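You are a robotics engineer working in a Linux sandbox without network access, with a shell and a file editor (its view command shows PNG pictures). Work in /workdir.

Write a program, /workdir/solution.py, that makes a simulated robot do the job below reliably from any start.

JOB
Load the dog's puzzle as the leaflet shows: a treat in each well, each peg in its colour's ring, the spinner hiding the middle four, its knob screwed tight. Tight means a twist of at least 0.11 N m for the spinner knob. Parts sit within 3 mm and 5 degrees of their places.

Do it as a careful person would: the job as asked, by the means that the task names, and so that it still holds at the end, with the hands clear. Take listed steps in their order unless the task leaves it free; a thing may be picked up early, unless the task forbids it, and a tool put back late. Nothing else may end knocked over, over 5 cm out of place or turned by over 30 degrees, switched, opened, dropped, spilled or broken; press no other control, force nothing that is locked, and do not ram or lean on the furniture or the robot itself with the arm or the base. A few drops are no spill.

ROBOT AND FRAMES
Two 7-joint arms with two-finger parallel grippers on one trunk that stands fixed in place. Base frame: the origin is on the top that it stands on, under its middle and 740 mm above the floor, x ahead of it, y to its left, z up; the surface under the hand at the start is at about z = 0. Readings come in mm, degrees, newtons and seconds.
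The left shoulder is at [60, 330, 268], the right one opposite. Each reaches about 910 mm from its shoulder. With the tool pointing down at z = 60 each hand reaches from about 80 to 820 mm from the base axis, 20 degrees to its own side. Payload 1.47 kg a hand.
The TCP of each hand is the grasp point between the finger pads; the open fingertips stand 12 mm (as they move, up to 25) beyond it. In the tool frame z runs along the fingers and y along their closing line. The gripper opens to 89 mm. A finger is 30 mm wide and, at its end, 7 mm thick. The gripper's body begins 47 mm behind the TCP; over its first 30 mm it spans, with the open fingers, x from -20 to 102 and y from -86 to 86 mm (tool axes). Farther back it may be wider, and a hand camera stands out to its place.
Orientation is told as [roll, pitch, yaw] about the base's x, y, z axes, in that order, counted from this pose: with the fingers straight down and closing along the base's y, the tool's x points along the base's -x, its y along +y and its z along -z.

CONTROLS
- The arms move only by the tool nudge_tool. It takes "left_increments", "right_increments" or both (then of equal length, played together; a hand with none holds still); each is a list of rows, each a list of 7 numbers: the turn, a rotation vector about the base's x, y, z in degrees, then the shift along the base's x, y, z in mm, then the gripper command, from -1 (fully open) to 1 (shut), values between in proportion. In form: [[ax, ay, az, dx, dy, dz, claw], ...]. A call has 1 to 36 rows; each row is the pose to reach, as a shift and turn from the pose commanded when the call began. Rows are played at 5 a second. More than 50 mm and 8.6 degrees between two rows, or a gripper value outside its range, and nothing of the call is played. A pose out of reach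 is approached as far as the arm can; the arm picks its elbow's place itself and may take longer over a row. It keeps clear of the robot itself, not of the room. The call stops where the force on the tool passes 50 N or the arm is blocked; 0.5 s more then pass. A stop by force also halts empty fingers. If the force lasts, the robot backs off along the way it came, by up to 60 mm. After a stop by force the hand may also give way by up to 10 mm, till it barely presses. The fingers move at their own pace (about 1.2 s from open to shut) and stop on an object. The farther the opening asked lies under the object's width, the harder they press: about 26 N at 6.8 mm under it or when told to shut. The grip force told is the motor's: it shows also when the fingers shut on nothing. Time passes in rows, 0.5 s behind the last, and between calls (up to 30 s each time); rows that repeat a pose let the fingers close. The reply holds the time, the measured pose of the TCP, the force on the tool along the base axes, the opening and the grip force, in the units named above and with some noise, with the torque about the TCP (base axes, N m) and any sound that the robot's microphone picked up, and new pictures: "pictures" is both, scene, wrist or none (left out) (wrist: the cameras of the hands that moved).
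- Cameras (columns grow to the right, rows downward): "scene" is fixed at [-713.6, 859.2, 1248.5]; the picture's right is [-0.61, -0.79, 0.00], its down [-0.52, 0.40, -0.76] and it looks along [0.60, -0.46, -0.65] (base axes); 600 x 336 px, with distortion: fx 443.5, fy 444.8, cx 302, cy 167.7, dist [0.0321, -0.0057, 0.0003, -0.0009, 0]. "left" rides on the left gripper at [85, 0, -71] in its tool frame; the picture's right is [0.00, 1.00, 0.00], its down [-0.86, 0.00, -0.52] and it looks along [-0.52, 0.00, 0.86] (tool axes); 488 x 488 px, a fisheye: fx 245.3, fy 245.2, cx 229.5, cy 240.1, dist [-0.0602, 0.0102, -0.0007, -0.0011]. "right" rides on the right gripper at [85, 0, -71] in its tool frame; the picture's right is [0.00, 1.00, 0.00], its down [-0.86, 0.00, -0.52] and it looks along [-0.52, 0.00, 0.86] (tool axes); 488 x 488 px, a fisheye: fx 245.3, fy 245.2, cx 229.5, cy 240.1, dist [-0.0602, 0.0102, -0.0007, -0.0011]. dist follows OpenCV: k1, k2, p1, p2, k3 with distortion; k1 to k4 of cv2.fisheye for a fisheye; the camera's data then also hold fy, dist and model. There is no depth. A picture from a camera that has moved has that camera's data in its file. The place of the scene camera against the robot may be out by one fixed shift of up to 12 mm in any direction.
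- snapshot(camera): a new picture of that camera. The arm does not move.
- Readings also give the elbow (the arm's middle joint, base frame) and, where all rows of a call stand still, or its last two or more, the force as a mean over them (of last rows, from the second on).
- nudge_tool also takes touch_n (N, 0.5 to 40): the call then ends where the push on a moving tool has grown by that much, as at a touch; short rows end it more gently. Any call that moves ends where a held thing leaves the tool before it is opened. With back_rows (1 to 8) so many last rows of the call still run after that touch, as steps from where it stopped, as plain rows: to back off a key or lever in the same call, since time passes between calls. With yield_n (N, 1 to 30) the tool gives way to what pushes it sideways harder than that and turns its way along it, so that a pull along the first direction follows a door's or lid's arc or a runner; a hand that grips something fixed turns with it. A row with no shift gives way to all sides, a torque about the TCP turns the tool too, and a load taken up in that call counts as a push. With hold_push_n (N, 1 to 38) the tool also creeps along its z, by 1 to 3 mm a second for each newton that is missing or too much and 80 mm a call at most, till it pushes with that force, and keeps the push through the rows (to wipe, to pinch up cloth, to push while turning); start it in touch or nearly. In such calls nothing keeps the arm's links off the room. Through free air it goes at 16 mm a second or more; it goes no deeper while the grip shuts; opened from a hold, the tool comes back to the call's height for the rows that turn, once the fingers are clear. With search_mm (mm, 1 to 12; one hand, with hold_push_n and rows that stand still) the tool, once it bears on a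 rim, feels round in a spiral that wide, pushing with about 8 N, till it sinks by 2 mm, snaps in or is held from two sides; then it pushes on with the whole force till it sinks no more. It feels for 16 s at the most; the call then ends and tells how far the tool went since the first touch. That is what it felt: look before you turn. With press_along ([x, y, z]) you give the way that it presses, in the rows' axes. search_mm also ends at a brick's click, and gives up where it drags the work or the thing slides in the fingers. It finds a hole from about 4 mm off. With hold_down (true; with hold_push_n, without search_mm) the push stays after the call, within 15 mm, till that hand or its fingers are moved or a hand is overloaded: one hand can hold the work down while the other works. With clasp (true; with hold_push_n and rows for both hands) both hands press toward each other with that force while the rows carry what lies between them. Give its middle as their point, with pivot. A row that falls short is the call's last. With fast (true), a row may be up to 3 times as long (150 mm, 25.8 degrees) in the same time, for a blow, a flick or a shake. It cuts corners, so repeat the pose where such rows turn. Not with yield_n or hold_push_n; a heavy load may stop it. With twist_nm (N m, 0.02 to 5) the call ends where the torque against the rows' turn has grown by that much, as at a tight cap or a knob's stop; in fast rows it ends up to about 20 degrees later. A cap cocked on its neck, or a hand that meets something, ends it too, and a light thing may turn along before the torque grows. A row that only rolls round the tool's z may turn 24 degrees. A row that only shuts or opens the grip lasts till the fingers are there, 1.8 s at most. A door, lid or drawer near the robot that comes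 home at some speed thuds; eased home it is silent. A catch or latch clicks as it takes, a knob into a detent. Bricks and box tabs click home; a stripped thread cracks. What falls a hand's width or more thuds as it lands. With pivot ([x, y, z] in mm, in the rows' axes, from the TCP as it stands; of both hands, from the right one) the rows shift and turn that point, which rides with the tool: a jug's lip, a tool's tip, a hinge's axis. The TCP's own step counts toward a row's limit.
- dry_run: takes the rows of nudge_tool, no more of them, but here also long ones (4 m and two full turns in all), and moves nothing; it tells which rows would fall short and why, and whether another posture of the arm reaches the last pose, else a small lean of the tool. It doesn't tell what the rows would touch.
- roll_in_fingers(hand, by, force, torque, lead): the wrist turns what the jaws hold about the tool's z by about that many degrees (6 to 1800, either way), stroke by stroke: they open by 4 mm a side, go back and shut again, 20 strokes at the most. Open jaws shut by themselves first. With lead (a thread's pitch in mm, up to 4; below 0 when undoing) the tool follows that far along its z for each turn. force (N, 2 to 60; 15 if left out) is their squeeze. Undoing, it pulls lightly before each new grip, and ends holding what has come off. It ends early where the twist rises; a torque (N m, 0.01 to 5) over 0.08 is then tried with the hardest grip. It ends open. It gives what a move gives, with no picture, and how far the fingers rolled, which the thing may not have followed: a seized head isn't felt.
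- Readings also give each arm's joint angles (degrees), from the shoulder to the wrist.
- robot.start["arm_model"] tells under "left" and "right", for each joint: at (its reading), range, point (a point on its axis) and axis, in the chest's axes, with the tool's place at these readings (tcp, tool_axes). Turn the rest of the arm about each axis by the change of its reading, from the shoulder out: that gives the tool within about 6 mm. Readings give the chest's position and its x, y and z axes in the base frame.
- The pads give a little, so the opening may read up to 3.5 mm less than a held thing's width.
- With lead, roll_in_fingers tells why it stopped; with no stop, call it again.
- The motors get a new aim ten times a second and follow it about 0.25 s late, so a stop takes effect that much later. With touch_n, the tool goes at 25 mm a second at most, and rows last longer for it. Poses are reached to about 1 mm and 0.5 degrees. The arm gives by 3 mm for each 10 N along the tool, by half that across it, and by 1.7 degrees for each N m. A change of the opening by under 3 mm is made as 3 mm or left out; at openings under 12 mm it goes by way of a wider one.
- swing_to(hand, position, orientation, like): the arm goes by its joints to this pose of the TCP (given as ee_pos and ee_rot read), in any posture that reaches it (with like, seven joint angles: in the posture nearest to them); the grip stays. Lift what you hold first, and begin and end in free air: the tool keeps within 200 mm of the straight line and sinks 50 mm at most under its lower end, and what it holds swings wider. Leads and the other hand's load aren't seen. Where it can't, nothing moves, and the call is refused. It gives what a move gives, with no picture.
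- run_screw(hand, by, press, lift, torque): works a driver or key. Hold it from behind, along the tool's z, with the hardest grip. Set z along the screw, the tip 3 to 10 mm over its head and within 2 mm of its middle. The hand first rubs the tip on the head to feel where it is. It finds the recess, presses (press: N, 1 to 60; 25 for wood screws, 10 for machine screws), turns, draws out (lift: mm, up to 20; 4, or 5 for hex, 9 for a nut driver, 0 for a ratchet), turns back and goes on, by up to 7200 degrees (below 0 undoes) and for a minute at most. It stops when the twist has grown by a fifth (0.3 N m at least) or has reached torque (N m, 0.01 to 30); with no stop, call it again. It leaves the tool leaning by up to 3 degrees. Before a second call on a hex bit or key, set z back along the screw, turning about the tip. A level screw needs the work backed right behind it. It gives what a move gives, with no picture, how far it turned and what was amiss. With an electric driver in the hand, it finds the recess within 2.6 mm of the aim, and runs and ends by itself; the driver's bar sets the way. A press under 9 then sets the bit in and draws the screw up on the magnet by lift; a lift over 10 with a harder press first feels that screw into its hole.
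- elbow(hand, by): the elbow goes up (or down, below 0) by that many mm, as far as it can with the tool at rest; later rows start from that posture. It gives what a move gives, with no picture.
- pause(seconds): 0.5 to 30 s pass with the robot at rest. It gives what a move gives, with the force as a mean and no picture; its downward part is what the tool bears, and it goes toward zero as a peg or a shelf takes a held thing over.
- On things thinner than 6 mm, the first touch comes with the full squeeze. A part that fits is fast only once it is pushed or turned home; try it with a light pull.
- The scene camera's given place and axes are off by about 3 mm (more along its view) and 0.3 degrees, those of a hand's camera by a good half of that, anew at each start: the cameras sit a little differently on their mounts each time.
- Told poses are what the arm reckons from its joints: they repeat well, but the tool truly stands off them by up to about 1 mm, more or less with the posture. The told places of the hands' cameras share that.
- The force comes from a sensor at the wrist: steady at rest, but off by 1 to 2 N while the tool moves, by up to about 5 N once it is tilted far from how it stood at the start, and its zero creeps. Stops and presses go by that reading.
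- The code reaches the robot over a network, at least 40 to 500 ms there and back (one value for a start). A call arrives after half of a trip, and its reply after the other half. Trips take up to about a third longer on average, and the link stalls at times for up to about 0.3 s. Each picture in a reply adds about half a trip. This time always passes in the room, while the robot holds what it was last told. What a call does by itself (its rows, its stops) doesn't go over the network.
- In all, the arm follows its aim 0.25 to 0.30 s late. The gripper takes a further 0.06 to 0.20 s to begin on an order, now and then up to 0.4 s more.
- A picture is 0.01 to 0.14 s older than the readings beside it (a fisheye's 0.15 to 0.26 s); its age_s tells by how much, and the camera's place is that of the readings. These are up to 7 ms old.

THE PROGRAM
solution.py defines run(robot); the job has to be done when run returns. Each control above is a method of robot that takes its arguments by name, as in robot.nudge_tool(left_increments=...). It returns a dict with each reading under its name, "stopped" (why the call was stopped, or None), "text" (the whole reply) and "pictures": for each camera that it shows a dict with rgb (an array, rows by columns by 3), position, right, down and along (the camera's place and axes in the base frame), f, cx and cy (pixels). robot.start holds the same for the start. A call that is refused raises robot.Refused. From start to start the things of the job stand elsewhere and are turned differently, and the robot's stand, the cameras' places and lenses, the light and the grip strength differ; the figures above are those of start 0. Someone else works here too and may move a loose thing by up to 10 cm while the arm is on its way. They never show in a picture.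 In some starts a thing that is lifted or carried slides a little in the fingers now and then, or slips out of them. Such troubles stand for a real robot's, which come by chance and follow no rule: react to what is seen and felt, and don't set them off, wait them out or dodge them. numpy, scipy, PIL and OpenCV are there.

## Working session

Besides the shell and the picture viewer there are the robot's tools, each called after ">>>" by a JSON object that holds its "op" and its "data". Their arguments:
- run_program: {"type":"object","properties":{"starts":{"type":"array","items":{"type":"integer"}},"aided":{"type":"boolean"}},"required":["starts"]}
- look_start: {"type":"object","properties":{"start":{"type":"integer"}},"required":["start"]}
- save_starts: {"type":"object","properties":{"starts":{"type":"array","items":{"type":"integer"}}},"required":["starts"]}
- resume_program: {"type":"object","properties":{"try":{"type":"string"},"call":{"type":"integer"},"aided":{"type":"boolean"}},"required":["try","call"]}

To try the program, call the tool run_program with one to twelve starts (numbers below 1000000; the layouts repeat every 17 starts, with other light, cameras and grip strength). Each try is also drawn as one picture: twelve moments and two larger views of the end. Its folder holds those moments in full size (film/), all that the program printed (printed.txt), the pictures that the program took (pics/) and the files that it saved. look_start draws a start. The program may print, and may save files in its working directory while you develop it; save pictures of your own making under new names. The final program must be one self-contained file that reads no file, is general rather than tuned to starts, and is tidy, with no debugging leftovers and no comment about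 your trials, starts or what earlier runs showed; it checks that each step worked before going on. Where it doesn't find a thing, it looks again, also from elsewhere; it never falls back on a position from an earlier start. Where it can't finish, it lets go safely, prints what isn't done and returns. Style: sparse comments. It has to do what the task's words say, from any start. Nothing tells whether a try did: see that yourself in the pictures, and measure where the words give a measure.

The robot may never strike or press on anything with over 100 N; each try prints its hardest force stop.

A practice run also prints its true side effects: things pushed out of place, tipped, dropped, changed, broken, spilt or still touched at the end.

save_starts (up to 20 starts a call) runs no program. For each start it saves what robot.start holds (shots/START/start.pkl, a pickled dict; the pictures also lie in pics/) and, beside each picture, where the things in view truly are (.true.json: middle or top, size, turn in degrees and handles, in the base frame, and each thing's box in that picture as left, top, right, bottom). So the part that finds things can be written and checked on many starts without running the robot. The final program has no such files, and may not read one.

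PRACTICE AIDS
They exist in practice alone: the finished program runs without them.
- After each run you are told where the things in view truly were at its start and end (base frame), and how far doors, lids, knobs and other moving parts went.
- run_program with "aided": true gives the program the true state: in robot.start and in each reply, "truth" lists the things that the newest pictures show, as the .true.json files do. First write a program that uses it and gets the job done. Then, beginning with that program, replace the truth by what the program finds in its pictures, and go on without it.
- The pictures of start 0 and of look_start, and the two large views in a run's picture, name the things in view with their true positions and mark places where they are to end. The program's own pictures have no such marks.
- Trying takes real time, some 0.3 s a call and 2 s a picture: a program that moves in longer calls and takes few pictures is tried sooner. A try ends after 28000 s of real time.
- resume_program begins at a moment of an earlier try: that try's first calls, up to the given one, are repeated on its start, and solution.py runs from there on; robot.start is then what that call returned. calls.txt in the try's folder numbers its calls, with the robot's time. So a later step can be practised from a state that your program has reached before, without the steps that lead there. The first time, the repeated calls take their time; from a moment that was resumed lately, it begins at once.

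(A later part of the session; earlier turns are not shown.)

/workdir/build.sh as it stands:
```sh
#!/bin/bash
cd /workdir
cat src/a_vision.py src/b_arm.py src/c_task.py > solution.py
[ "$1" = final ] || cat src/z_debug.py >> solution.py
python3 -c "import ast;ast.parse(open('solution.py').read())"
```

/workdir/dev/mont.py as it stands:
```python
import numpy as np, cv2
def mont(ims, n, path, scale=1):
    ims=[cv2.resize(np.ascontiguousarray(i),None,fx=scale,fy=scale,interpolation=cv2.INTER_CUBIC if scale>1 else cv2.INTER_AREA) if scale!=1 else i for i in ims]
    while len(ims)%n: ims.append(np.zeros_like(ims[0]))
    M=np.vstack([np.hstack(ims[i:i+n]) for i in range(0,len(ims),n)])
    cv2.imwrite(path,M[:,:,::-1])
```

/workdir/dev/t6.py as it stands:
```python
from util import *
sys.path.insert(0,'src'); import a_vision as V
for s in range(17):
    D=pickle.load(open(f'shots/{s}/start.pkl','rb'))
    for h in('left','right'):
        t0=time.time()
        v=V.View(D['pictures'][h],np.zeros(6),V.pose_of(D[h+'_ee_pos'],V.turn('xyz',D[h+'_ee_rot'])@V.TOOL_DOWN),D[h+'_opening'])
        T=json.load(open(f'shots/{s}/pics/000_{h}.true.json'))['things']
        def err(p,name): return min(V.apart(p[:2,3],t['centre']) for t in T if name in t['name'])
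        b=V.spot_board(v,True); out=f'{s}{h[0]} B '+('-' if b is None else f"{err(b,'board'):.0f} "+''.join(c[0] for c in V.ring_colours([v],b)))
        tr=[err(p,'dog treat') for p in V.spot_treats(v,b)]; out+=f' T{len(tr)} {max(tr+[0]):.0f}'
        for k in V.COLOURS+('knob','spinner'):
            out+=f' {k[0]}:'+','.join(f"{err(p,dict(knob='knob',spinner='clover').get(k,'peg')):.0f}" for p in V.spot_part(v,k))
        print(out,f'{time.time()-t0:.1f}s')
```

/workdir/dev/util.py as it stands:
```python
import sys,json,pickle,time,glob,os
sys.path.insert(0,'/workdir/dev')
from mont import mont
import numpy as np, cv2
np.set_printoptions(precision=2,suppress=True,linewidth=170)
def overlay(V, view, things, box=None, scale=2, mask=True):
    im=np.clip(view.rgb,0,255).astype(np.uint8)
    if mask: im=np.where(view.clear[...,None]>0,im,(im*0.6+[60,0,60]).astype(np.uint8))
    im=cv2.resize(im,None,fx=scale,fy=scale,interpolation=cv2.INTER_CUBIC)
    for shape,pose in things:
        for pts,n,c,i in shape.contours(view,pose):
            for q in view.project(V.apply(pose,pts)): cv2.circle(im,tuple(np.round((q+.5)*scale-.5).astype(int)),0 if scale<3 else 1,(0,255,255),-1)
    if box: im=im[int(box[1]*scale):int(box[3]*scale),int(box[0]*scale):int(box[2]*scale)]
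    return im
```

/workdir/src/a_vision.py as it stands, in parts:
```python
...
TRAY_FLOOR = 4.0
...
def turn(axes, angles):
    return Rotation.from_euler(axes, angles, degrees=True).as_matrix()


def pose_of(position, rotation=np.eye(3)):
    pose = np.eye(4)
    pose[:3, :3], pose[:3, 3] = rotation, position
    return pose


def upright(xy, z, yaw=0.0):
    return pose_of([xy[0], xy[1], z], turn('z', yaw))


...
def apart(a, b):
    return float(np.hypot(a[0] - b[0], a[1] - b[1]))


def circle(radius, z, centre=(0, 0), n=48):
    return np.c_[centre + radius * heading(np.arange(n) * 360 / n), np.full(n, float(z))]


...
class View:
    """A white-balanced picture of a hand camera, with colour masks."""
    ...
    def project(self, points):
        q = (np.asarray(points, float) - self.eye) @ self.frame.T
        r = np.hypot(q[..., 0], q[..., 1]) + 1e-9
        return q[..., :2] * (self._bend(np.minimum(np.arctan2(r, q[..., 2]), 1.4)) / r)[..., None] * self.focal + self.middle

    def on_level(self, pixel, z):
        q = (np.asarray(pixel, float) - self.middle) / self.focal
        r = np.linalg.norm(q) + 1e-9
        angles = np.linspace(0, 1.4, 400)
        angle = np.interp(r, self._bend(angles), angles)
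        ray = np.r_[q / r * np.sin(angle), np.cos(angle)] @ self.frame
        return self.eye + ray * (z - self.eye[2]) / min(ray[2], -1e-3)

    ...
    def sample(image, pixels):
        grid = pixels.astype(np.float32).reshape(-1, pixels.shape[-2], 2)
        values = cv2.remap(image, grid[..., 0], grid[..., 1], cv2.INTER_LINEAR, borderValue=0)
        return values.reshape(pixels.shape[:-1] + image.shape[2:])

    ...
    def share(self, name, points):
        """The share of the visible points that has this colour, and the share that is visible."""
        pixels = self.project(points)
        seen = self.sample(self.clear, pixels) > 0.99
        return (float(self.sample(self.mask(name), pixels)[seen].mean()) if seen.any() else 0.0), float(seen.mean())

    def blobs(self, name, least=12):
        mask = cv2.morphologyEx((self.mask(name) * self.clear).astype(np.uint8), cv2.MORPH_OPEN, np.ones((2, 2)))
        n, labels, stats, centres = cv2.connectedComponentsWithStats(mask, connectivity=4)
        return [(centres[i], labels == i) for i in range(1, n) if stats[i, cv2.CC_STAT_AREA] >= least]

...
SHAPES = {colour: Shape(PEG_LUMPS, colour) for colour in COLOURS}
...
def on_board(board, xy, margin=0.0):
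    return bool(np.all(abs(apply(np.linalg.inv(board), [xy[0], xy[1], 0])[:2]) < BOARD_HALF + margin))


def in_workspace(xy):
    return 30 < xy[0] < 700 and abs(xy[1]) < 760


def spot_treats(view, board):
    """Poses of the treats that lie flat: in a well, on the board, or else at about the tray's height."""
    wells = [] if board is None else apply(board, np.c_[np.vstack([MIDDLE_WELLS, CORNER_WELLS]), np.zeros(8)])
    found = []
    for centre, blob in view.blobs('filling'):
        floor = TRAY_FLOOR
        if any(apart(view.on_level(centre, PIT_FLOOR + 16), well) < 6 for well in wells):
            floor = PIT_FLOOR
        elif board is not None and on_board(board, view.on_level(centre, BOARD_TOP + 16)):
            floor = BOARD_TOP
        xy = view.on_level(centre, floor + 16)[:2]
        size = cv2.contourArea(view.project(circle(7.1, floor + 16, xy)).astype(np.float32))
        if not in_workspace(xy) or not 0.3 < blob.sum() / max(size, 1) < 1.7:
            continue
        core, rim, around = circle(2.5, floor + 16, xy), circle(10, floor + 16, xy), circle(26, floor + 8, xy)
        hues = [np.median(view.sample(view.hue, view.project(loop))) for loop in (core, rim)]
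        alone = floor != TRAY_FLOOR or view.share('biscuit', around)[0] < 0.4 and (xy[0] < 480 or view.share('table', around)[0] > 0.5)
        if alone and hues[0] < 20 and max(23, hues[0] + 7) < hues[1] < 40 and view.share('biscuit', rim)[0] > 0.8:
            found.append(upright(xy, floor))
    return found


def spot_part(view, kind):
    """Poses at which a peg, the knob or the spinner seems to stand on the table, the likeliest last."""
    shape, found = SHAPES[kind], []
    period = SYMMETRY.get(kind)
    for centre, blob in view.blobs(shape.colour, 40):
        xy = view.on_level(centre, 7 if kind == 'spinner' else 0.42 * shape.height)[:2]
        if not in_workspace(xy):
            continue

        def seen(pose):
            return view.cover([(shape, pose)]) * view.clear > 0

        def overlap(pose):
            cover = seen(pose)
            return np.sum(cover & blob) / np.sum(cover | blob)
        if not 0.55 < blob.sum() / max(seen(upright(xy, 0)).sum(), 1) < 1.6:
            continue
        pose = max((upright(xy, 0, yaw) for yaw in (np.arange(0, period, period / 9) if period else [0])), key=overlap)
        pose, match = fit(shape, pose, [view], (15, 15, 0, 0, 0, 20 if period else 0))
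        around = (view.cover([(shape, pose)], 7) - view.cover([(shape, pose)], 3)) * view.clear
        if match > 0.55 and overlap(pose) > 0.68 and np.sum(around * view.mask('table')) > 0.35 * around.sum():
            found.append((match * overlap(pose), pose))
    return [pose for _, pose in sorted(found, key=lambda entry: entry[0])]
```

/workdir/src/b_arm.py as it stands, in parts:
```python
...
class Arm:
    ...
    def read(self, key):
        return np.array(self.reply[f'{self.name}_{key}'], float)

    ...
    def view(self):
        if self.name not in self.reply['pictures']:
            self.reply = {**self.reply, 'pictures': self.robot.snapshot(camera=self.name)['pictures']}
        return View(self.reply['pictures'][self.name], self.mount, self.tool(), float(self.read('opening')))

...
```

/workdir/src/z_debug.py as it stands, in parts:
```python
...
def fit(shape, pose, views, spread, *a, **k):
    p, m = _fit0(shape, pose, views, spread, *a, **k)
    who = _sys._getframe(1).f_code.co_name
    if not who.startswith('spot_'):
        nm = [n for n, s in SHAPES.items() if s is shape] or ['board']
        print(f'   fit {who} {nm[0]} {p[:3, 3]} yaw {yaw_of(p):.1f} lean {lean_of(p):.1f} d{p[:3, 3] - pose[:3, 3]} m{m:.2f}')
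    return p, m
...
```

View /workdir/start0/pics/000_scene.png

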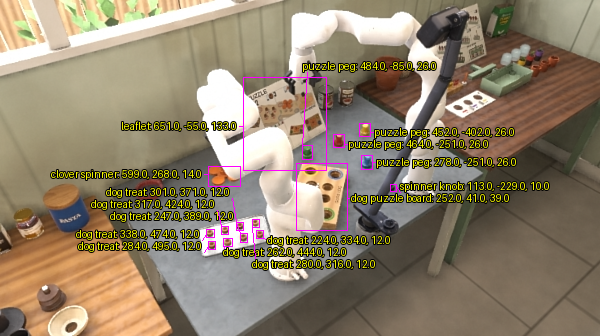

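```bash
cd /workdir && cat > dev/t9.py <<'EOF'
from util import *
sys.path.insert(0,'src'); import a_vision as V
rows=[]; crops=[]
for s in range(17):
    D=pickle.load(open(f'shots/{s}/start.pkl','rb'))
    for h in('left','right'):
        v=V.View(D['pictures'][h],np.zeros(6),V.pose_of(D[h+'_ee_pos'],V.turn('xyz',D[h+'_ee_rot'])@V.TOOL_DOWN),D[h+'_opening'])
        T=json.load(open(f'shots/{s}/pics/000_{h}.true.json'))['things']
        tr=[t['centre'] for t in T if t['name']=='dog treat']
        B=[t for t in T if 'board' in t['name']]
        b=V.upright(B[0]['centre'],0,B[0]['yaw']) if B else None
        for c,blob in v.blobs('filling'):
            xy=v.on_level(c,20)[:2]
            if not V.in_workspace(xy): continue
            size=cv2.contourArea(v.project(V.circle(7.1,20,xy)).astype(np.float32))
            ratio=blob.sum()/max(size,1)
            if not .3<ratio<1.7: continue
            true=min([V.apart(xy,t) for t in tr]+[99])<9
            core,rim,ar=V.circle(2.5,20,xy),V.circle(10,20,xy),V.circle(26,12,xy)
            hs=[np.median(v.sample(v.hue,v.project(l))) for l in(core,rim)]
            vs=[np.median(v.sample(v.val,v.project(l))) for l in(core,rim)]
            ss=[np.median(v.sample(v.sat,v.project(l))) for l in(core,rim)]
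            onb=b is not None and V.on_board(b,v.on_level(c,52),5)
            p,m=V.fit(V.SHAPES['treat'],V.upright(xy,4),[v],(5,5,0,0,0,0),(4,2))
            rows.append((true,s,h[0],xy.round(),onb,round(size),round(ratio,2),np.round(hs),np.round(vs),np.round(ss,2),round(v.share('biscuit',rim)[0],2),round(v.share('biscuit',ar)[0],2),round(v.share('table',ar)[0],2),round(m,2)))
for r in rows:
    if not r[0] and r[7][0]<21 and r[7][1]>22: print(*r)
print('---')
for r in [r for r in rows if r[0]][::4]: print(*r)
EOF
python3 dev/t9.py
```

```text
False 0 l [555. 285.] False 61 0.96 [20. 23.] [129. 144.] [0.57 0.61] 0.7 0.74 0.23 0.24
False 0 l [575.  54.] False 33 0.61 [17. 30.] [110. 128.] [0.42 0.32] 0.47 0.41 0.0 0.4
False 0 l [588. -53.] False 21 0.62 [16. 28.] [108. 134.] [0.35 0.31] 0.41 0.42 0.0 0.48
False 0 l [588.  99.] False 37 0.43 [17. 34.] [107. 129.] [0.5  0.32] 0.32 0.24 0.0 0.58
False 0 l [610.  78.] False 32 0.94 [14. 28.] [110. 134.] [0.5  0.37] 0.61 0.41 0.0 0.38
False 0 r [235. 171.] True 30 1.43 [15. 26.] [169. 172.] [0.58 0.5 ] 1.0 0.79 0.0 0.0
False 0 r [571.  80.] False 40 0.5 [16. 33.] [106. 135.] [0.52 0.3 ] 0.28 0.25 0.0 0.52
False 0 r [583. -26.] False 45 0.43 [12. 32.] [ 97. 123.] [0.32 0.27] 0.27 0.37 0.0 0.71
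False 0 r [587.  74.] False 39 0.41 [19. 33.] [107. 144.] [0.55 0.33] 0.51 0.17 0.0 0.56
False 0 r [597. 140.] False 32 0.74 [17. 31.] [108. 142.] [0.55 0.29] 0.28 0.17 0.0 0.62
False 0 r [614.  25.] False 39 1.67 [ 7. 24.] [ 95. 147.] [0.63 0.22] 0.26 0.21 0.0 0.65
False 0 r [640. -92.] False 38 1.53 [ 9. 24.] [ 84. 121.] [0.62 0.38] 0.53 0.33 0.0 0.44
False 0 r [670. 101.] False 29 0.79 [18. 26.] [64. 96.] [0.59 0.43] 0.57 0.0 0.19 0.62
False 0 r [687. -42.] False 32 0.96 [ 9. 25.] [ 89. 130.] [0.54 0.15] 0.11 0.11 0.0 0.73
False 1 l [368.  17.] True 47 0.32 [12. 25.] [184. 186.] [0.62 0.54] 1.0 0.92 0.0 0.44
False 1 l [382.  40.] True 48 0.58 [12. 27.] [183. 187.] [0.67 0.56] 1.0 0.73 0.21 0.35
False 1 l [398. 392.] False 33 0.69 [20. 23.] [109. 193.] [0.31 0.6 ] 0.81 0.84 0.13 0.54
False 1 l [437. 374.] False 33 0.85 [20. 23.] [121. 169.] [0.48 0.55] 0.67 0.8 0.16 0.58
False 1 l [583.   4.] False 26 0.69 [ 8. 28.] [ 94. 116.] [0.37 0.29] 0.35 0.43 0.0 0.52
False 1 l [582. 112.] False 30 0.78 [15. 30.] [106. 128.] [0.48 0.33] 0.49 0.4 0.0 0.62
False 1 l [604.  98.] False 27 0.59 [19. 31.] [106. 138.] [0.57 0.38] 0.73 0.25 0.0 0.6
False 1 l [603. 169.] False 28 0.51 [19. 32.] [110. 126.] [0.51 0.34] 0.51 0.34 0.0 0.6
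False 1 l [627. 157.] False 25 1.22 [15. 27.] [113. 132.] [0.53 0.32] 0.51 0.35 0.0 0.48
False 1 r [575. 138.] False 24 0.63 [20. 30.] [117. 137.] [0.42 0.34] 0.63 0.27 0.0 0.58
False 1 r [578.  30.] False 33 0.72 [ 9. 30.] [ 98. 125.] [0.35 0.33] 0.45 0.36 0.0 0.65
False 1 r [596.  26.] False 32 0.48 [20. 31.] [122. 128.] [0.66 0.34] 0.5 0.28 0.0 0.71
False 1 r [618. 215.] False 16 1.1 [19. 28.] [114. 150.] [0.48 0.28] 0.31 0.26 0.0 0.62
False 1 r [616. -45.] False 34 1.25 [20. 23.] [ 87. 118.] [0.65 0.71] 1.0 0.79 0.0 0.4
False 2 l [433. 231.] False 41 0.79 [20. 23.] [118. 191.] [0.7 0.7] 0.83 0.81 0.18 0.58
False 2 l [626.  19.] False 27 0.84 [15. 29.] [130. 145.] [0.45 0.33] 0.43 0.35 0.0 0.6
False 2 l [630. -87.] False 24 0.71 [10. 27.] [112. 137.] [0.31 0.27] 0.28 0.4 0.0 0.56
False 2 l [646.  74.] False 26 0.54 [19. 33.] [119. 140.] [0.51 0.34] 0.47 0.3 0.01 0.65
False 2 l [670.  62.] False 23 1.15 [16. 27.] [126. 146.] [0.52 0.3 ] 0.47 0.32 0.0 0.44
False 2 r [628.  37.] False 19 0.75 [19. 29.] [125. 152.] [0.45 0.32] 0.41 0.3 0.0 0.7
False 2 r [632. -70.] False 24 0.72 [ 5. 29.] [119. 139.] [0.32 0.28] 0.2 0.3 0.0 0.52
False 2 r [672. 107.] False 14 1.02 [19. 27.] [120. 155.] [0.49 0.29] 0.39 0.24 0.0 0.69
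False 3 l [456. 212.] False 67 0.65 [19. 23.] [ 99. 185.] [0.61 0.68] 0.85 0.81 0.15 0.27
False 3 l [546. 191.] False 55 0.47 [20. 26.] [143. 112.] [0.36 0.18] 0.44 0.38 0.59 0.0
False 3 l [629.  66.] False 43 0.83 [13. 30.] [105. 122.] [0.52 0.33] 0.45 0.39 0.0 0.53
False 3 l [631. -43.] False 37 0.7 [ 4. 29.] [ 88. 113.] [0.4 0.3] 0.35 0.46 0.0 0.48
False 3 l [652. -62.] False 33 0.49 [19. 33.] [105. 119.] [0.67 0.37] 0.71 0.45 0.0 0.63
False 3 l [652.   9.] False 37 0.43 [17. 37.] [ 90. 102.] [0.53 0.33] 0.34 0.35 0.0 0.58
False 3 l [652.  52.] False 39 0.62 [16. 32.] [105. 130.] [0.57 0.38] 0.84 0.29 0.0 0.33
False 3 l [652. 123.] False 38 0.65 [15. 32.] [100. 118.] [0.54 0.33] 0.53 0.37 0.0 0.56
False 3 l [676. 111.] False 35 1.3 [12. 27.] [107. 121.] [0.58 0.36] 0.71 0.33 0.0 0.33
False 3 r [475. 239.] False 17 0.99 [19. 23.] [144. 193.] [0.39 0.57] 0.79 0.87 0.07 0.44
False 3 r [547. 188.] False 19 0.65 [20. 24.] [126. 110.] [0.27 0.13] 0.42 0.4 0.54 0.27
False 3 r [629.  84.] False 21 0.8 [18. 29.] [105. 123.] [0.46 0.34] 0.73 0.32 0.0 0.65
False 3 r [630. -23.] False 28 0.65 [ 5. 30.] [ 92. 116.] [0.35 0.32] 0.39 0.41 0.0 0.69
False 3 r [674. 156.] False 15 1.25 [20. 28.] [105. 133.] [0.49 0.3 ] 0.39 0.28 0.0 0.56
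False 4 l [519. 310.] False 48 1.57 [20. 77.] [ 93. 100.] [0.19 0.11] 0.42 0.75 0.23 0.16
False 4 l [596.  80.] False 36 0.78 [15. 30.] [109. 127.] [0.5  0.35] 0.61 0.42 0.0 0.58
False 4 l [606. -28.] False 27 0.67 [ 9. 28.] [ 88. 120.] [0.4  0.34] 0.53 0.4 0.0 0.57
False 4 l [612. 133.] False 36 0.53 [16. 34.] [110. 126.] [0.52 0.34] 0.59 0.3 0.0 0.62
False 4 l [617.  62.] False 32 0.53 [18. 32.] [113. 135.] [0.56 0.39] 0.82 0.31 0.0 0.52
False 4 l [636. 118.] False 32 1.09 [15. 26.] [113. 135.] [0.5  0.37] 0.61 0.4 0.0 0.56
False 4 r [466. -74.] True 47 1.45 [12. 24.] [177. 183.] [0.68 0.63] 1.0 1.0 0.0 0.41
False 4 r [539. 306.] False 10 1.37 [17. 28.] [120. 113.] [0.21 0.15] 0.35 0.56 0.32 0.54
False 4 r [610.   5.] False 24 0.87 [ 5. 29.] [ 89. 121.] [0.41 0.37] 0.83 0.36 0.0 0.79
False 4 r [646. 198.] False 12 1.25 [19. 28.] [ 99. 138.] [0.5 0.3] 0.37 0.29 0.0 0.67
False 4 r [ 658. -728.] False 9 1.69 [20. 23.] [38. 39.] [0.43 0.42] 0.99 0.51 0.14 0.46
False 5 l [632. 127.] False 26 0.62 [20. 29.] [115. 127.] [0.4  0.36] 0.68 0.4 0.0 0.58
False 5 l [678. 162.] False 23 1.02 [17. 26.] [117. 139.] [0.5  0.34] 0.54 0.42 0.0 0.56
False 5 r [634.  44.] False 26 0.69 [ 3. 29.] [ 91. 117.] [0.37 0.32] 0.43 0.43 0.0 0.62
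False 6 l [528. 396.] False 35 0.4 [ 19. 153.] [120. 110.] [0.2  0.11] 0.41 0.37 0.59 0.19
False 6 l [639. 116.] False 21 0.84 [11. 27.] [105. 123.] [0.36 0.31] 0.36 0.41 0.0 0.58
False 6 l [635. 224.] False 25 0.81 [17. 30.] [126. 142.] [0.48 0.36] 0.63 0.4 0.0 0.62
False 6 l [683. 267.] False 21 0.96 [18. 26.] [126. 151.] [0.51 0.35] 0.63 0.42 0.0 0.58
False 6 r [626. 244.] False 18 0.72 [20. 30.] [126. 152.] [0.44 0.36] 0.84 0.31 0.0 0.69
False 6 r [631. 138.] False 23 0.61 [ 4. 30.] [ 98. 129.] [0.35 0.3 ] 0.08 0.18 0.0 0.48
False 6 r [672. 316.] False 13 1.29 [19. 28.] [127. 167.] [0.5  0.29] 0.4 0.3 0.0 0.62
False 7 l [483.  89.] False 40 0.68 [19. 23.] [106. 184.] [0.55 0.74] 0.87 0.81 0.15 0.52
False 7 l [530.  43.] False 38 0.95 [13. 23.] [ 66. 150.] [0.26 0.7 ] 0.79 0.8 0.17 0.5
False 7 l [525.  98.] False 34 0.38 [19. 24.] [110. 143.] [0.35 0.51] 0.6 0.81 0.16 0.44
False 7 l [ 615. -186.] False 28 0.87 [15. 29.] [129. 150.] [0.43 0.31] 0.28 0.34 0.0 0.6
False 7 l [ 638. -245.] False 23 0.52 [18. 34.] [112. 132.] [0.44 0.31] 0.12 0.05 0.0 0.52
False 7 l [ 636. -203.] False 25 0.6 [19. 30.] [135. 162.] [0.49 0.35] 0.66 0.27 0.0 0.6
False 7 l [ 634. -134.] False 27 0.63 [17. 31.] [122. 146.] [0.5 0.3] 0.25 0.25 0.0 0.67
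False 7 l [ 658. -148.] False 24 1.27 [16. 25.] [132. 155.] [0.44 0.33] 0.52 0.29 0.0 0.56
False 7 r [ 616. -270.] False 23 0.73 [ 6. 30.] [118. 138.] [0.33 0.26] 0.18 0.27 0.0 0.48
False 7 r [660. -90.] False 13 1.27 [20. 27.] [127. 163.] [0.44 0.25] 0.3 0.35 0.0 0.67
False 8 l [586. 123.] False 35 0.69 [16. 30.] [127. 149.] [0.47 0.33] 0.51 0.41 0.0 0.56
False 8 l [598.  14.] False 26 0.65 [10. 28.] [105. 139.] [0.35 0.3 ] 0.25 0.27 0.0 0.62
False 8 l [603. 176.] False 35 0.57 [16. 34.] [120. 144.] [0.56 0.33] 0.38 0.3 0.0 0.6
False 8 l [608. 107.] False 31 0.55 [19. 32.] [131. 157.] [0.53 0.37] 0.81 0.3 0.0 0.46
False 8 l [626. 161.] False 31 1.12 [13. 26.] [130. 153.] [0.55 0.37] 0.66 0.38 0.0 0.4
False 8 r [586. 148.] False 23 0.85 [17. 29.] [110. 146.] [0.49 0.34] 0.58 0.28 0.0 0.71
False 8 r [598.  40.] False 29 0.7 [ 4. 29.] [106. 131.] [0.35 0.3 ] 0.35 0.43 0.0 0.62
False 8 r [627. 219.] False 17 1.4 [17. 28.] [113. 150.] [0.51 0.3 ] 0.39 0.32 0.0 0.69
False 9 l [590. 404.] False 29 0.63 [19. 47.] [121. 109.] [0.24 0.11] 0.41 0.39 0.56 0.23
False 9 l [613. -33.] False 21 0.79 [11. 27.] [113. 137.] [0.36 0.31] 0.36 0.44 0.0 0.65
False 9 l [608.  75.] False 28 0.57 [17. 30.] [122. 140.] [0.46 0.33] 0.52 0.41 0.0 0.52
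False 9 l [627. 126.] False 28 0.42 [19. 34.] [118. 142.] [0.51 0.34] 0.57 0.3 0.0 0.6
False 9 l [650. 109.] False 26 1.06 [16. 26.] [124. 150.] [0.51 0.34] 0.56 0.43 0.0 0.5
False 9 r [403. 128.] True 40 0.55 [14. 24.] [185. 191.] [0.63 0.58] 1.0 0.8 0.06 0.48
False 9 r [420. 122.] True 39 0.41 [14. 25.] [185. 193.] [0.66 0.6 ] 1.0 0.96 0.0 0.54
False 9 r [614.  -8.] False 29 0.86 [ 4. 29.] [106. 128.] [0.34 0.31] 0.33 0.41 0.0 0.62
False 10 l [526. 378.] False 43 0.49 [20. 90.] [126. 108.] [0.37 0.16] 0.45 0.34 0.63 0.19
False 10 l [651.  39.] False 14 1.02 [19. 25.] [109. 130.] [0.48 0.42] 0.61 0.5 0.0 0.56
False 10 r [611.  56.] False 39 0.59 [17. 30.] [112. 139.] [0.51 0.36] 0.83 0.42 0.0 0.62
False 10 r [613. -51.] False 39 0.59 [ 7. 29.] [ 99. 116.] [0.4  0.31] 0.35 0.49 0.0 0.48
False 10 r [627. 115.] False 34 0.53 [18. 32.] [113. 134.] [0.53 0.37] 0.75 0.36 0.0 0.62
False 10 r [629.  46.] False 37 0.52 [17. 31.] [113. 143.] [0.58 0.39] 0.75 0.34 0.0 0.67
False 10 r [631.   4.] False 37 0.43 [18. 36.] [ 98. 112.] [0.56 0.37] 0.5 0.34 0.0 0.58
False 10 r [648. 108.] False 32 0.9 [16. 29.] [111. 145.] [0.55 0.34] 0.52 0.38 0.0 0.62
False 11 l [498.  43.] False 78 0.77 [19. 23.] [ 78. 155.] [0.2  0.71] 0.78 0.75 0.25 0.36
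False 11 l [587.  92.] False 47 1.09 [19. 24.] [133. 112.] [0.4  0.23] 0.45 0.49 0.47 0.0
False 11 l [587.   3.] False 58 0.52 [20. 41.] [144. 114.] [0.47 0.24] 0.47 0.38 0.57 0.0
False 11 l [ 633. -142.] False 45 0.85 [12. 31.] [129. 141.] [0.48 0.32] 0.41 0.39 0.0 0.53
False 11 l [ 658. -160.] False 38 0.63 [16. 32.] [132. 152.] [0.55 0.38] 0.94 0.32 0.0 0.31
False 11 l [658. -87.] False 42 0.6 [15. 35.] [127. 140.] [0.55 0.32] 0.37 0.33 0.0 0.53
False 11 l [ 686. -103.] False 36 1.38 [12. 26.] [133. 144.] [0.58 0.37] 0.71 0.34 0.0 0.33
False 11 r [ 634. -210.] False 17 1.09 [ 9. 29.] [101. 131.] [0.33 0.3 ] 0.31 0.22 0.0 0.58
False 12 l [579.  52.] False 19 0.68 [16. 28.] [105. 122.] [0.33 0.32] 0.13 0.18 0.0 0.46
False 12 l [578. 159.] False 24 0.83 [18. 28.] [121. 133.] [0.42 0.36] 0.66 0.41 0.0 0.48
False 12 l [623. 191.] False 22 1.07 [17. 27.] [122. 147.] [0.5  0.32] 0.54 0.41 0.0 0.6
False 12 r [579.  72.] False 36 0.58 [ 3. 32.] [ 91. 112.] [0.37 0.28] 0.27 0.4 0.0 0.52
False 12 r [599.  65.] False 34 0.36 [18. 33.] [119. 114.] [0.61 0.37] 0.67 0.34 0.0 0.65
False 12 r [625. 251.] False 19 1.23 [17. 28.] [121. 149.] [0.54 0.33] 0.53 0.38 0.0 0.7
False 13 l [522. 422.] False 35 0.35 [20. 32.] [119. 112.] [0.2  0.11] 0.4 0.37 0.55 0.0
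False 13 l [630.  -9.] False 21 0.82 [ 9. 30.] [82. 76.] [0.32 0.23] 0.02 0.12 0.03 0.62
False 13 l [631.  99.] False 26 0.88 [14. 29.] [108. 126.] [0.48 0.34] 0.5 0.39 0.0 0.69
False 13 l [654.  81.] False 23 0.69 [20. 30.] [110. 135.] [0.51 0.38] 0.81 0.33 0.0 0.58
False 13 l [656. 149.] False 25 0.67 [18. 32.] [110. 127.] [0.5  0.35] 0.6 0.32 0.0 0.73
False 13 l [680. 133.] False 23 1.45 [14. 25.] [116. 134.] [0.56 0.36] 0.64 0.41 0.0 0.38
False 13 r [331. 129.] True 44 0.68 [15. 24.] [176. 191.] [0.62 0.59] 1.0 0.83 0.01 0.44
False 13 r [635. 121.] False 27 0.66 [19. 30.] [106. 129.] [0.46 0.33] 0.58 0.27 0.0 0.63
False 13 r [633.  13.] False 36 0.7 [ 7. 30.] [ 93. 115.] [0.34 0.31] 0.41 0.43 0.0 0.6
False 13 r [683. 192.] False 19 1.23 [18. 28.] [112. 138.] [0.48 0.28] 0.34 0.28 0.0 0.67
False 14 l [446. 435.] False 47 1.6 [20. 23.] [111. 127.] [0.61 0.5 ] 0.57 0.76 0.21 0.39
False 14 l [495. 409.] False 45 0.56 [20. 23.] [119. 118.] [0.26 0.25] 0.47 0.78 0.19 0.35
False 14 l [567.  59.] False 31 0.7 [16. 29.] [118. 139.] [0.47 0.34] 0.39 0.15 0.0 0.63
False 14 l [579. -50.] False 21 0.79 [13. 27.] [113. 143.] [0.37 0.33] 0.52 0.43 0.0 0.48
False 14 l [584. 109.] False 33 0.51 [18. 32.] [117. 133.] [0.48 0.34] 0.54 0.28 0.0 0.71
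False 14 l [609.  89.] False 29 0.91 [16. 26.] [117. 138.] [0.52 0.38] 0.49 0.34 0.0 0.62
False 14 r [198. 137.] True 36 1.16 [16. 23.] [176. 183.] [0.58 0.55] 1.0 0.86 0.0 0.65
False 14 r [446. 429.] False 12 1.44 [19. 23.] [120. 136.] [0.44 0.49] 0.67 0.82 0.14 0.67
False 14 r [566.  83.] False 29 0.77 [17. 30.] [109. 139.] [0.54 0.34] 0.71 0.36 0.0 0.56
False 14 r [575. -24.] False 32 0.71 [ 5. 29.] [105. 127.] [0.37 0.3 ] 0.33 0.43 0.0 0.58
False 14 r [602. 144.] False 22 0.98 [16. 27.] [108. 141.] [0.54 0.31] 0.51 0.34 0.0 0.6
False 14 r [692. 108.] False 18 0.77 [20. 26.] [ 76. 112.] [0.59 0.37] 0.58 0.05 0.1 0.56
False 15 l [450. 310.] False 67 0.76 [18. 24.] [105. 161.] [0.5  0.58] 0.66 0.78 0.21 0.35
False 15 l [466. 245.] False 72 1.3 [18. 23.] [ 77. 174.] [0.22 0.68] 0.82 0.79 0.17 0.48
False 15 l [485. 286.] False 63 0.51 [18. 23.] [ 84. 190.] [0.24 0.68] 0.79 0.85 0.14 0.51
False 15 l [637.  46.] False 29 0.49 [12. 28.] [114. 120.] [0.33 0.25] 0.44 0.42 0.0 0.0
False 15 l [639. 153.] False 34 0.89 [13. 31.] [122. 137.] [0.46 0.31] 0.33 0.35 0.0 0.5
False 15 l [663. 138.] False 30 0.64 [16. 32.] [126. 147.] [0.52 0.35] 0.81 0.29 0.0 0.4
False 15 l [663. 209.] False 31 0.71 [15. 34.] [124. 139.] [0.5  0.32] 0.43 0.31 0.0 0.54
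False 15 l [692. 195.] False 27 1.23 [15. 26.] [122. 139.] [0.51 0.32] 0.55 0.27 0.0 0.42
False 15 r [636.  69.] False 22 0.73 [ 3. 29.] [101. 125.] [0.32 0.27] 0.02 0.21 0.0 0.65
False 15 r [689. 251.] False 12 1.5 [19. 28.] [117. 158.] [0.5  0.27] 0.32 0.31 0.0 0.73
False 16 l [523. 374.] False 38 0.32 [20. 23.] [142. 181.] [0.54 0.55] 0.59 0.81 0.16 0.23
False 16 l [534. 364.] False 38 0.71 [20. 23.] [127. 112.] [0.32 0.23] 0.47 0.75 0.2 0.23
False 16 l [564. 346.] False 37 0.49 [20. 23.] [124. 107.] [0.27 0.13] 0.41 0.38 0.57 0.0
False 16 l [601.  46.] False 38 0.61 [ 7. 30.] [ 99. 116.] [0.35 0.29] 0.31 0.43 0.0 0.46
False 16 l [610. 152.] False 41 0.64 [14. 31.] [116. 137.] [0.51 0.33] 0.47 0.39 0.0 0.46
False 16 l [621.  27.] False 33 0.45 [20. 32.] [116. 131.] [0.62 0.34] 0.63 0.24 0.0 0.6
False 16 l [626.  97.] False 37 0.41 [20. 38.] [101. 117.] [0.52 0.32] 0.2 0.32 0.0 0.6
False 16 l [629. 139.] False 37 0.46 [18. 32.] [116. 144.] [0.56 0.37] 0.77 0.28 0.0 0.52
False 16 l [636. 208.] False 36 0.56 [19. 33.] [113. 134.] [0.55 0.34] 0.71 0.37 0.0 0.54
False 16 l [658. 196.] False 33 1.07 [14. 28.] [116. 136.] [0.59 0.34] 0.59 0.34 0.0 0.42
False 16 r [608.  66.] False 24 0.59 [ 6. 30.] [ 97. 120.] [0.35 0.32] 0.3 0.14 0.0 0.0
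False 16 r [670. 250.] False 12 1.14 [20. 28.] [118. 145.] [0.47 0.29] 0.38 0.26 0.0 0.62
---
True 0 l [226. 336.] False 67 0.79 [12. 29.] [116. 164.] [0.51 0.5 ] 0.97 0.0 0.7 1.0
True 0 l [302. 372.] False 79 0.85 [10. 30.] [122. 172.] [0.49 0.48] 0.95 0.0 0.08 1.0
True 1 l [181. 232.] False 51 0.79 [12. 28.] [123. 177.] [0.5  0.48] 0.91 0.0 0.78 0.98
True 1 l [240. 236.] False 54 0.73 [11. 29.] [108. 177.] [0.45 0.44] 0.87 0.0 0.0 1.0
True 2 l [220. 135.] False 52 0.8 [14. 27.] [118. 170.] [0.53 0.46] 0.83 0.0 1.0 1.0
True 2 l [278. 145.] False 55 0.71 [14. 27.] [104. 166.] [0.52 0.42] 0.64 0.0 1.0 1.0
True 2 r [225. 134.] False 21 0.8 [20. 24.] [133. 180.] [0.55 0.27] 0.46 0.0 0.98 0.65
True 3 l [297. 361.] False 37 0.75 [15. 28.] [116. 171.] [0.48 0.37] 0.58 0.0 0.08 0.92
True 3 l [354. 357.] False 40 0.78 [14. 29.] [125. 190.] [0.5  0.37] 0.54 0.0 0.0 0.9
True 4 l [258. 325.] False 59 0.75 [12. 30.] [113. 169.] [0.5  0.46] 0.88 0.0 0.09 0.98
True 4 l [325. 275.] False 71 0.87 [10. 30.] [117. 164.] [0.48 0.46] 0.92 0.0 0.0 1.0
True 5 l [244. 356.] False 53 0.6 [15. 28.] [108. 169.] [0.47 0.4 ] 0.66 0.0 0.63 1.0
True 5 l [300. 370.] False 54 0.76 [14. 27.] [130. 182.] [0.52 0.4 ] 0.62 0.0 0.0 0.94
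True 5 r [306. 320.] False 22 0.72 [21. 28.] [126. 184.] [0.48 0.29] 0.42 0.0 0.03 0.9
True 6 l [263. 304.] False 63 0.7 [12. 28.] [104. 166.] [0.48 0.45] 0.83 0.0 1.0 1.0
True 6 l [308. 467.] False 46 0.6 [16. 29.] [117. 180.] [0.54 0.38] 0.61 0.0 0.2 0.94
True 6 r [291. 411.] False 16 0.74 [21. 27.] [155. 178.] [0.44 0.24] 0.38 0.0 0.24 0.79
True 7 l [218. 112.] False 45 0.72 [15. 26.] [111. 168.] [0.55 0.41] 0.58 0.0 1.0 0.79
True 7 l [296. 128.] False 45 0.75 [15. 27.] [114. 176.] [0.54 0.38] 0.57 0.0 1.0 0.75
True 8 l [241. 386.] False 55 0.8 [13. 28.] [100. 167.] [0.48 0.46] 0.7 0.0 0.54 0.86
True 8 l [301. 482.] False 41 0.88 [14. 27.] [103. 159.] [0.5  0.42] 0.64 0.0 0.8 0.71
True 9 l [273. 343.] False 56 0.68 [14. 29.] [104. 168.] [0.48 0.44] 0.8 0.0 1.0 1.0
True 9 l [320. 446.] False 42 0.83 [16. 28.] [112. 165.] [0.51 0.38] 0.58 0.0 1.0 0.83
True 10 l [284. 363.] False 55 0.81 [13. 29.] [117. 166.] [0.51 0.48] 0.98 0.0 0.33 0.96
True 10 l [344. 418.] False 60 0.72 [13. 31.] [117. 178.] [0.5  0.45] 0.93 0.0 0.0 1.0
True 10 r [293. 308.] False 28 0.5 [20. 29.] [125. 184.] [0.48 0.35] 0.55 0.0 0.0 0.9
True 10 r [345. 367.] False 23 0.77 [19. 28.] [146. 181.] [0.51 0.33] 0.52 0.0 0.0 0.77
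True 12 l [197. 372.] False 56 0.67 [14. 29.] [111. 162.] [0.48 0.43] 0.83 0.0 0.99 0.98
True 12 l [252. 386.] False 57 0.78 [13. 28.] [127. 173.] [0.53 0.44] 0.85 0.0 0.87 1.0
True 13 l [237. 243.] False 63 0.85 [11. 29.] [119. 167.] [0.5  0.48] 0.98 0.0 0.0 1.0
True 13 l [288. 312.] False 63 0.84 [11. 29.] [126. 175.] [0.5  0.45] 0.83 0.0 0.0 1.0
True 14 l [231. 355.] False 70 0.65 [13. 29.] [104. 165.] [0.46 0.44] 0.85 0.0 0.37 1.0
True 14 l [287. 345.] False 77 0.74 [11. 29.] [123. 172.] [0.51 0.47] 0.84 0.0 0.0 1.0
True 15 l [231. 337.] False 64 0.75 [11. 27.] [107. 175.] [0.45 0.4 ] 0.62 0.0 1.0 0.82
True 15 l [269. 444.] False 45 0.84 [15. 25.] [111. 171.] [0.48 0.31] 0.51 0.0 1.0 0.84
True 15 r [283. 325.] False 18 0.68 [20. 27.] [143. 167.] [0.47 0.25] 0.4 0.0 0.88 0.77
True 16 l [245. 278.] False 59 0.67 [14. 29.] [108. 175.] [0.48 0.44] 0.71 0.0 0.8 0.96
True 16 l [288. 382.] False 45 0.77 [14. 28.] [135. 186.] [0.53 0.37] 0.54 0.0 0.93 0.8
```

```bash
cd /workdir && python3 - <<'EOF'
s=open('src/a_vision.py').read()
old=s[s.index("        core, rim, around = circle(2.5"):s.index("def spot_part")]
new='''        (core_hue, core_val), (rim_hue, rim_val) = (
            [np.median(view.sample(image, view.project(circle(radius, floor + 16, xy)))) for image in (view.hue, view.val)]
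            for radius in (2.5, 10))
        around = circle(26, floor + 8, xy)
        alone = floor != TRAY_FLOOR or view.share('biscuit', around)[0] < 0.4 and (xy[0] < 480 or view.share('table', around)[0] > 0.5)
        if alone and core_hue < 19 and max(23, core_hue + 7) < rim_hue < 40 and core_val < 0.84 * rim_val:
            pose, match = fit(SHAPES['treat'], upright(xy, floor), [view], (4, 4, 0, 0, 0, 0), (4, 2))
            if match > (0.7 if floor == TRAY_FLOOR else 0.3):
                found.append(upright(pose[:2, 3], floor))
    return found


'''
s=s.replace(old,new)
open('src/a_vision.py','w').write(s)
EOF
python3 dev/t6.py; ./build.sh
```

```text
0l B - T8 2 b: g:6 y: r: k: s:0 0.2s
0r B 4 yrgb T0 0 b:7 g:5 y:3 r:3 k: s:6 0.2s
1l B 3 gbyr T8 2 b:6 g:7 y:9 r: k:8 s:3 0.3s
1r B 0 yrgb T0 0 b:2 g:2 y:1 r:6 k:1 s:7 0.2s
2l B 2 ygrb T4 4 b:2 g:2 y: r:1 k: s:2 0.3s
2r B 3 yrgb T0 0 b:5 g:1 y:3 r:1 k:2 s:2 0.3s
3l B 1 ygrb T8 2 b: g: y:2 r:2 k: s:3 0.2s
3r B 2 yrgb T0 0 b:4 g:1 y: r:1 k:1 s:6 0.2s
4l B 1 yrgb T8 3 b: g: y: r: k: s:1 0.2s
4r B 4 gbyr T0 0 b:5 g:7 y:4 r:5 k:6 s:10 0.2s
5l B 2 gbyr T8 3 b: g:1 y: r: k:0 s:3 0.2s
5r B 3 yrgb T0 0 b:2 g:2 y:3 r:1 k:3 s:10 0.2s
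6l B 2 yrgb T8 2 b:5 g: y:8 r: k: s:2 0.2s
6r B 2 yrgb T0 0 b: g:1 y:0 r:2 k:1 s:0 0.2s
7l B 1 yrgb T7 3 b: g:1 y: r:1 k: s:2 0.3s
7r B 4 yrgb T0 0 b:2 g:4 y:10 r:4 k: s:6 0.3s
8l B 1 gbyr T8 2 b: g: y: r: k: s:2 0.2s
8r B 2 gbyr T0 0 b: g:2 y:3 r:4 k:3 s:8 0.2s
9l B 2 gbyr T8 2 b:1 g: y: r:1 k:3 s:2 0.2s
9r B 2 yrgb T0 0 b:1 g:3 y:1 r:1 k:0 s:7 0.3s
10l B 6 gbyr T8 5 b:6 g: y: r: k: s:5 0.3s
10r B 1 yrgb T4 2 b:2 g:1 y: r: k:1 s:3 0.2s
11l B 3 yrgb T1 2 b:3 g: y: r: k:5 s:2 0.2s
11r B 3 gbyr T0 0 b:6 g: y:3 r:4 k: s:2 0.1s
12l B 1 gbyr T8 2 b:3 g: y: r: k: s:1 0.2s
12r B 3 yrgb T0 0 b: g: y:2 r:3 k: s:1 0.2s
13l B 2 gbyr T8 2 b:3 g:3 y: r: k:2 s:1 0.3s
13r B 3 yrgb T0 0 b:5 g:4 y: r:4 k:5 s:5 0.2s
14l B 1 yrgb T8 2 b: g: y: r: k: s:3 0.2s
14r B 0 yrgb T0 0 b: g:0 y:2 r:1 k:1 s:9 0.3s
15l B 1 yrgb T8 1 b: g:2 y: r: k: s:1 0.3s
15r B 3 yrgb T0 0 b:3 g:4 y:4 r:5 k: s:5 0.3s
16l B 0 yrgb T8 3 b: g:4 y:1 r: k: s:1 0.2s
16r B 2 gbyr T0 0 b:4 g:2 y:1 r:3 k:3 s:10 0.3s
```

>>> {"op": "run_program", "data": {"starts": [9]}}

```text
start 9: the program ran to its end; ended at 606 s after 347 calls; force stops 0; side effects: none; picture: runs/006_start9/film.png
truly, at the start (base frame, mm): dog puzzle board middle [333.0, -16.0, 39.0], turned -95.0 degrees; dog treat middle [317.0, 446.0, 12.0], turned -115.0 degrees; dog treat middle [290.0, 397.0, 12.0], turned -115.0 degrees; dog treat middle [270.0, 343.0, 12.0], turned -115.0 degrees; dog treat middle [241.0, 291.0, 12.0], turned -115.0 degrees; dog treat middle [369.0, 420.0, 12.0], turned -115.0 degrees; dog treat middle [343.0, 371.0, 12.0], turned -115.0 degrees; dog treat middle [322.0, 320.0, 12.0], turned -115.0 degrees; dog treat middle [295.0, 268.0, 12.0], turned -115.0 degrees; puzzle peg middle [422.0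, -257.0, 26.0], turned -172.0 degrees; puzzle peg middle [252.0, -238.0, 26.0], turned 44.0 degrees; puzzle peg middle [320.0, -406.0, 26.0], turned -54.0 degrees; puzzle peg middle [504.0, -160.0, 26.0], turned -132.0 degrees; clover spinner middle [536.0, 376.0, 14.0], turned 177.0 degrees; spinner knob middle [528.0, -296.0, 10.0], turned 5.0 degrees; treat tin middle [306.0, 357.0, 5.0], turned -115.0 degrees
truly, at the end (base frame, mm): dog puzzle board middle [333.0, -15.0, 39.0], turned -95.0 degrees; dog treat middle [396.0, 91.0, 16.0], turned 137.0 degrees; dog treat middle [291.0, 102.0, 16.0], turned -25.0 degrees; puzzle peg middle [396.0, 92.0, 52.0], turned -62.0 degrees; puzzle peg middle [375.0, -133.0, 52.0], turned 136.0 degrees; puzzle peg middle [292.0, 102.0, 52.0], turned -127.0 degrees; puzzle peg middle [272.0, -124.0, 52.0], turned 132.0 degrees; clover spinner middle [334.0, -16.0, 50.0], turned 85.0 degrees; spinner knob middle [333.0, -15.0, 75.0], turned 62.0 degrees; treat tin middle [306.0, 357.0, 5.0], turned -115.0 degrees; leaflet middle [666.0, -43.0, 133.0], turned -88.0 degrees; dog lead middle [695.0, 476.0, 11.0], turned -75.0 degrees
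J3=-13.1 
#324 t577.7 r move<let_go<put_on  p[375.2, -129.8, 145.3] r[0.6, -5.2, -78.2] F[-0.3, -0.2, 0.6] T0.0 w42.0/0.1 J3=-11.9 
#327 t580.3 r travel<approach<pick<put_on  p[424.5, -257.8, 144.6] r[-0.1, 0.0, -98.5] F[-0.1, -0.3, 0.5] T0.0 w54.0/0.0 J3=-23.7 
#329 t581.8 r move<pick<put_on  p[423.3, -256.2, 87.7] r[-0.3, 0.0, -99.0] F[-0.1, -0.5, 0.5] T0.01 w54.0/0.1 J3=-24.6 
   fit pick red [ 423.9  -257.08   -0.  ] yaw -0.0 lean 0.0 d[-0.02 -0.29 -0.  ] m1.00
#331 t583.2 r settle<pick<put_on  p[423.9, -257.4, 83.5] r[-0.2, 0.0, -98.5] F[-0.2, -0.3, 0.6] T0.0 w44.0/0.0 J3=-24.7 
#332 t585.4 r move<pick<put_on {'touch_n': 5} p[424.1, -257.3, 51.5] r[0.4, 0.0, -98.9] F[-0.3, -0.4, 0.4] T0.01 w44.0/0.0 J3=-24.3 
#333 t586.6 r grip<pick<put_on  p[423.9, -257.4, 51.6] r[-0.1, -0.2, -99.0] F[-0.2, -0.4, 0.8] T0.01 w28.8/27.8 J3=-24.2 
   fit pick red [ 425.31 -256.85   -0.  ] yaw -0.0 lean 0.0 d[ 1.41  0.23 -0.  ] m1.00
#336 t592.1 r travel<approach<bring<put_on  p[398.5, 91.6, 145.4] r[0.2, 0.0, 11.6] F[-0.3, -0.3, 0.1] T0.01 w28.8/28.0 J3=-7.1 
   fit see_held red [398.68  91.69  93.81] yaw 110.6 lean 0.4 d[ 1.42 -1.27 -0.  ] m0.93
   fit refine board [335.   -15.41   0.07] yaw 84.8 lean 0.0 d[-0.41 -0.27  0.07] m1.00
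#338 t594.0 r align<bring<put_on  p[396.7, 92.1, 93.5] r[-0.2, -0.2, 11.6] F[-0.3, -0.4, 0.2] T0.01 w28.8/28.1 J3=-6.0 
   fit see_held red [396.49  91.84  41.91] yaw 110.6 lean 0.1 d[-0.63 -0.04 -0.  ] m0.83
   fit refine board [334.51 -15.23  -0.16] yaw 84.8 lean 0.0 d[-0.47  0.18 -0.16] m1.00
#340 t595.5 r settle<align<bring<put_on  p[396.4, 94.1, 93.3] r[-0.2, -0.2, 11.6] F[-0.2, -0.2, 0.2] T0.01 w28.8/27.6 J3=-6.0 
#341 t597.4 r settle<align<bring<put_on  p[397.2, 91.4, 94.0] r[-0.2, -0.2, 11.6] F[-0.2, -0.2, 0.0] T0.0 w28.8/28.3 J3=-6.0 
#342 t599.4 r settle<align<bring<put_on  p[396.8, 93.4, 93.2] r[0.5, -0.4, 11.6] F[-0.2, -0.3, 0.0] T0.01 w28.8/28.0 J3=-5.7 
#343 t600.5 r settle<align<bring<put_on  p[396.3, 93.0, 94.3] r[-0.2, -0.2, 11.6] F[-0.2, -0.4, 0.0] T0.02 w28.8/28.0 J3=-5.9 
#344 t602.9 r move<lower<put_on {'touch_n': 4} p[397.0, 92.7, 77.9] r[0.2, 0.0, 11.6] F[-0.1, -0.1, 0.8] T0.02 w28.8/28.6 J3=-5.2 stopped in row 7 (right hand): the force on the tool changed by as much as was asked; the 
#345 t604.0 r grip<let_go<put_on  p[396.8, 92.7, 77.8] r[-0.2, -0.2, 11.6] F[-0.3, -0.4, 0.4] T0.01 w41.7/0.1 J3=-5.4 
#346 t605.2 r move<let_go<put_on  p[396.3, 92.0, 145.2] r[0.3, -0.1, 11.6] F[-0.2, -0.4, 0.4] T0.0 w41.7/0.1 J3=-4.7
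```

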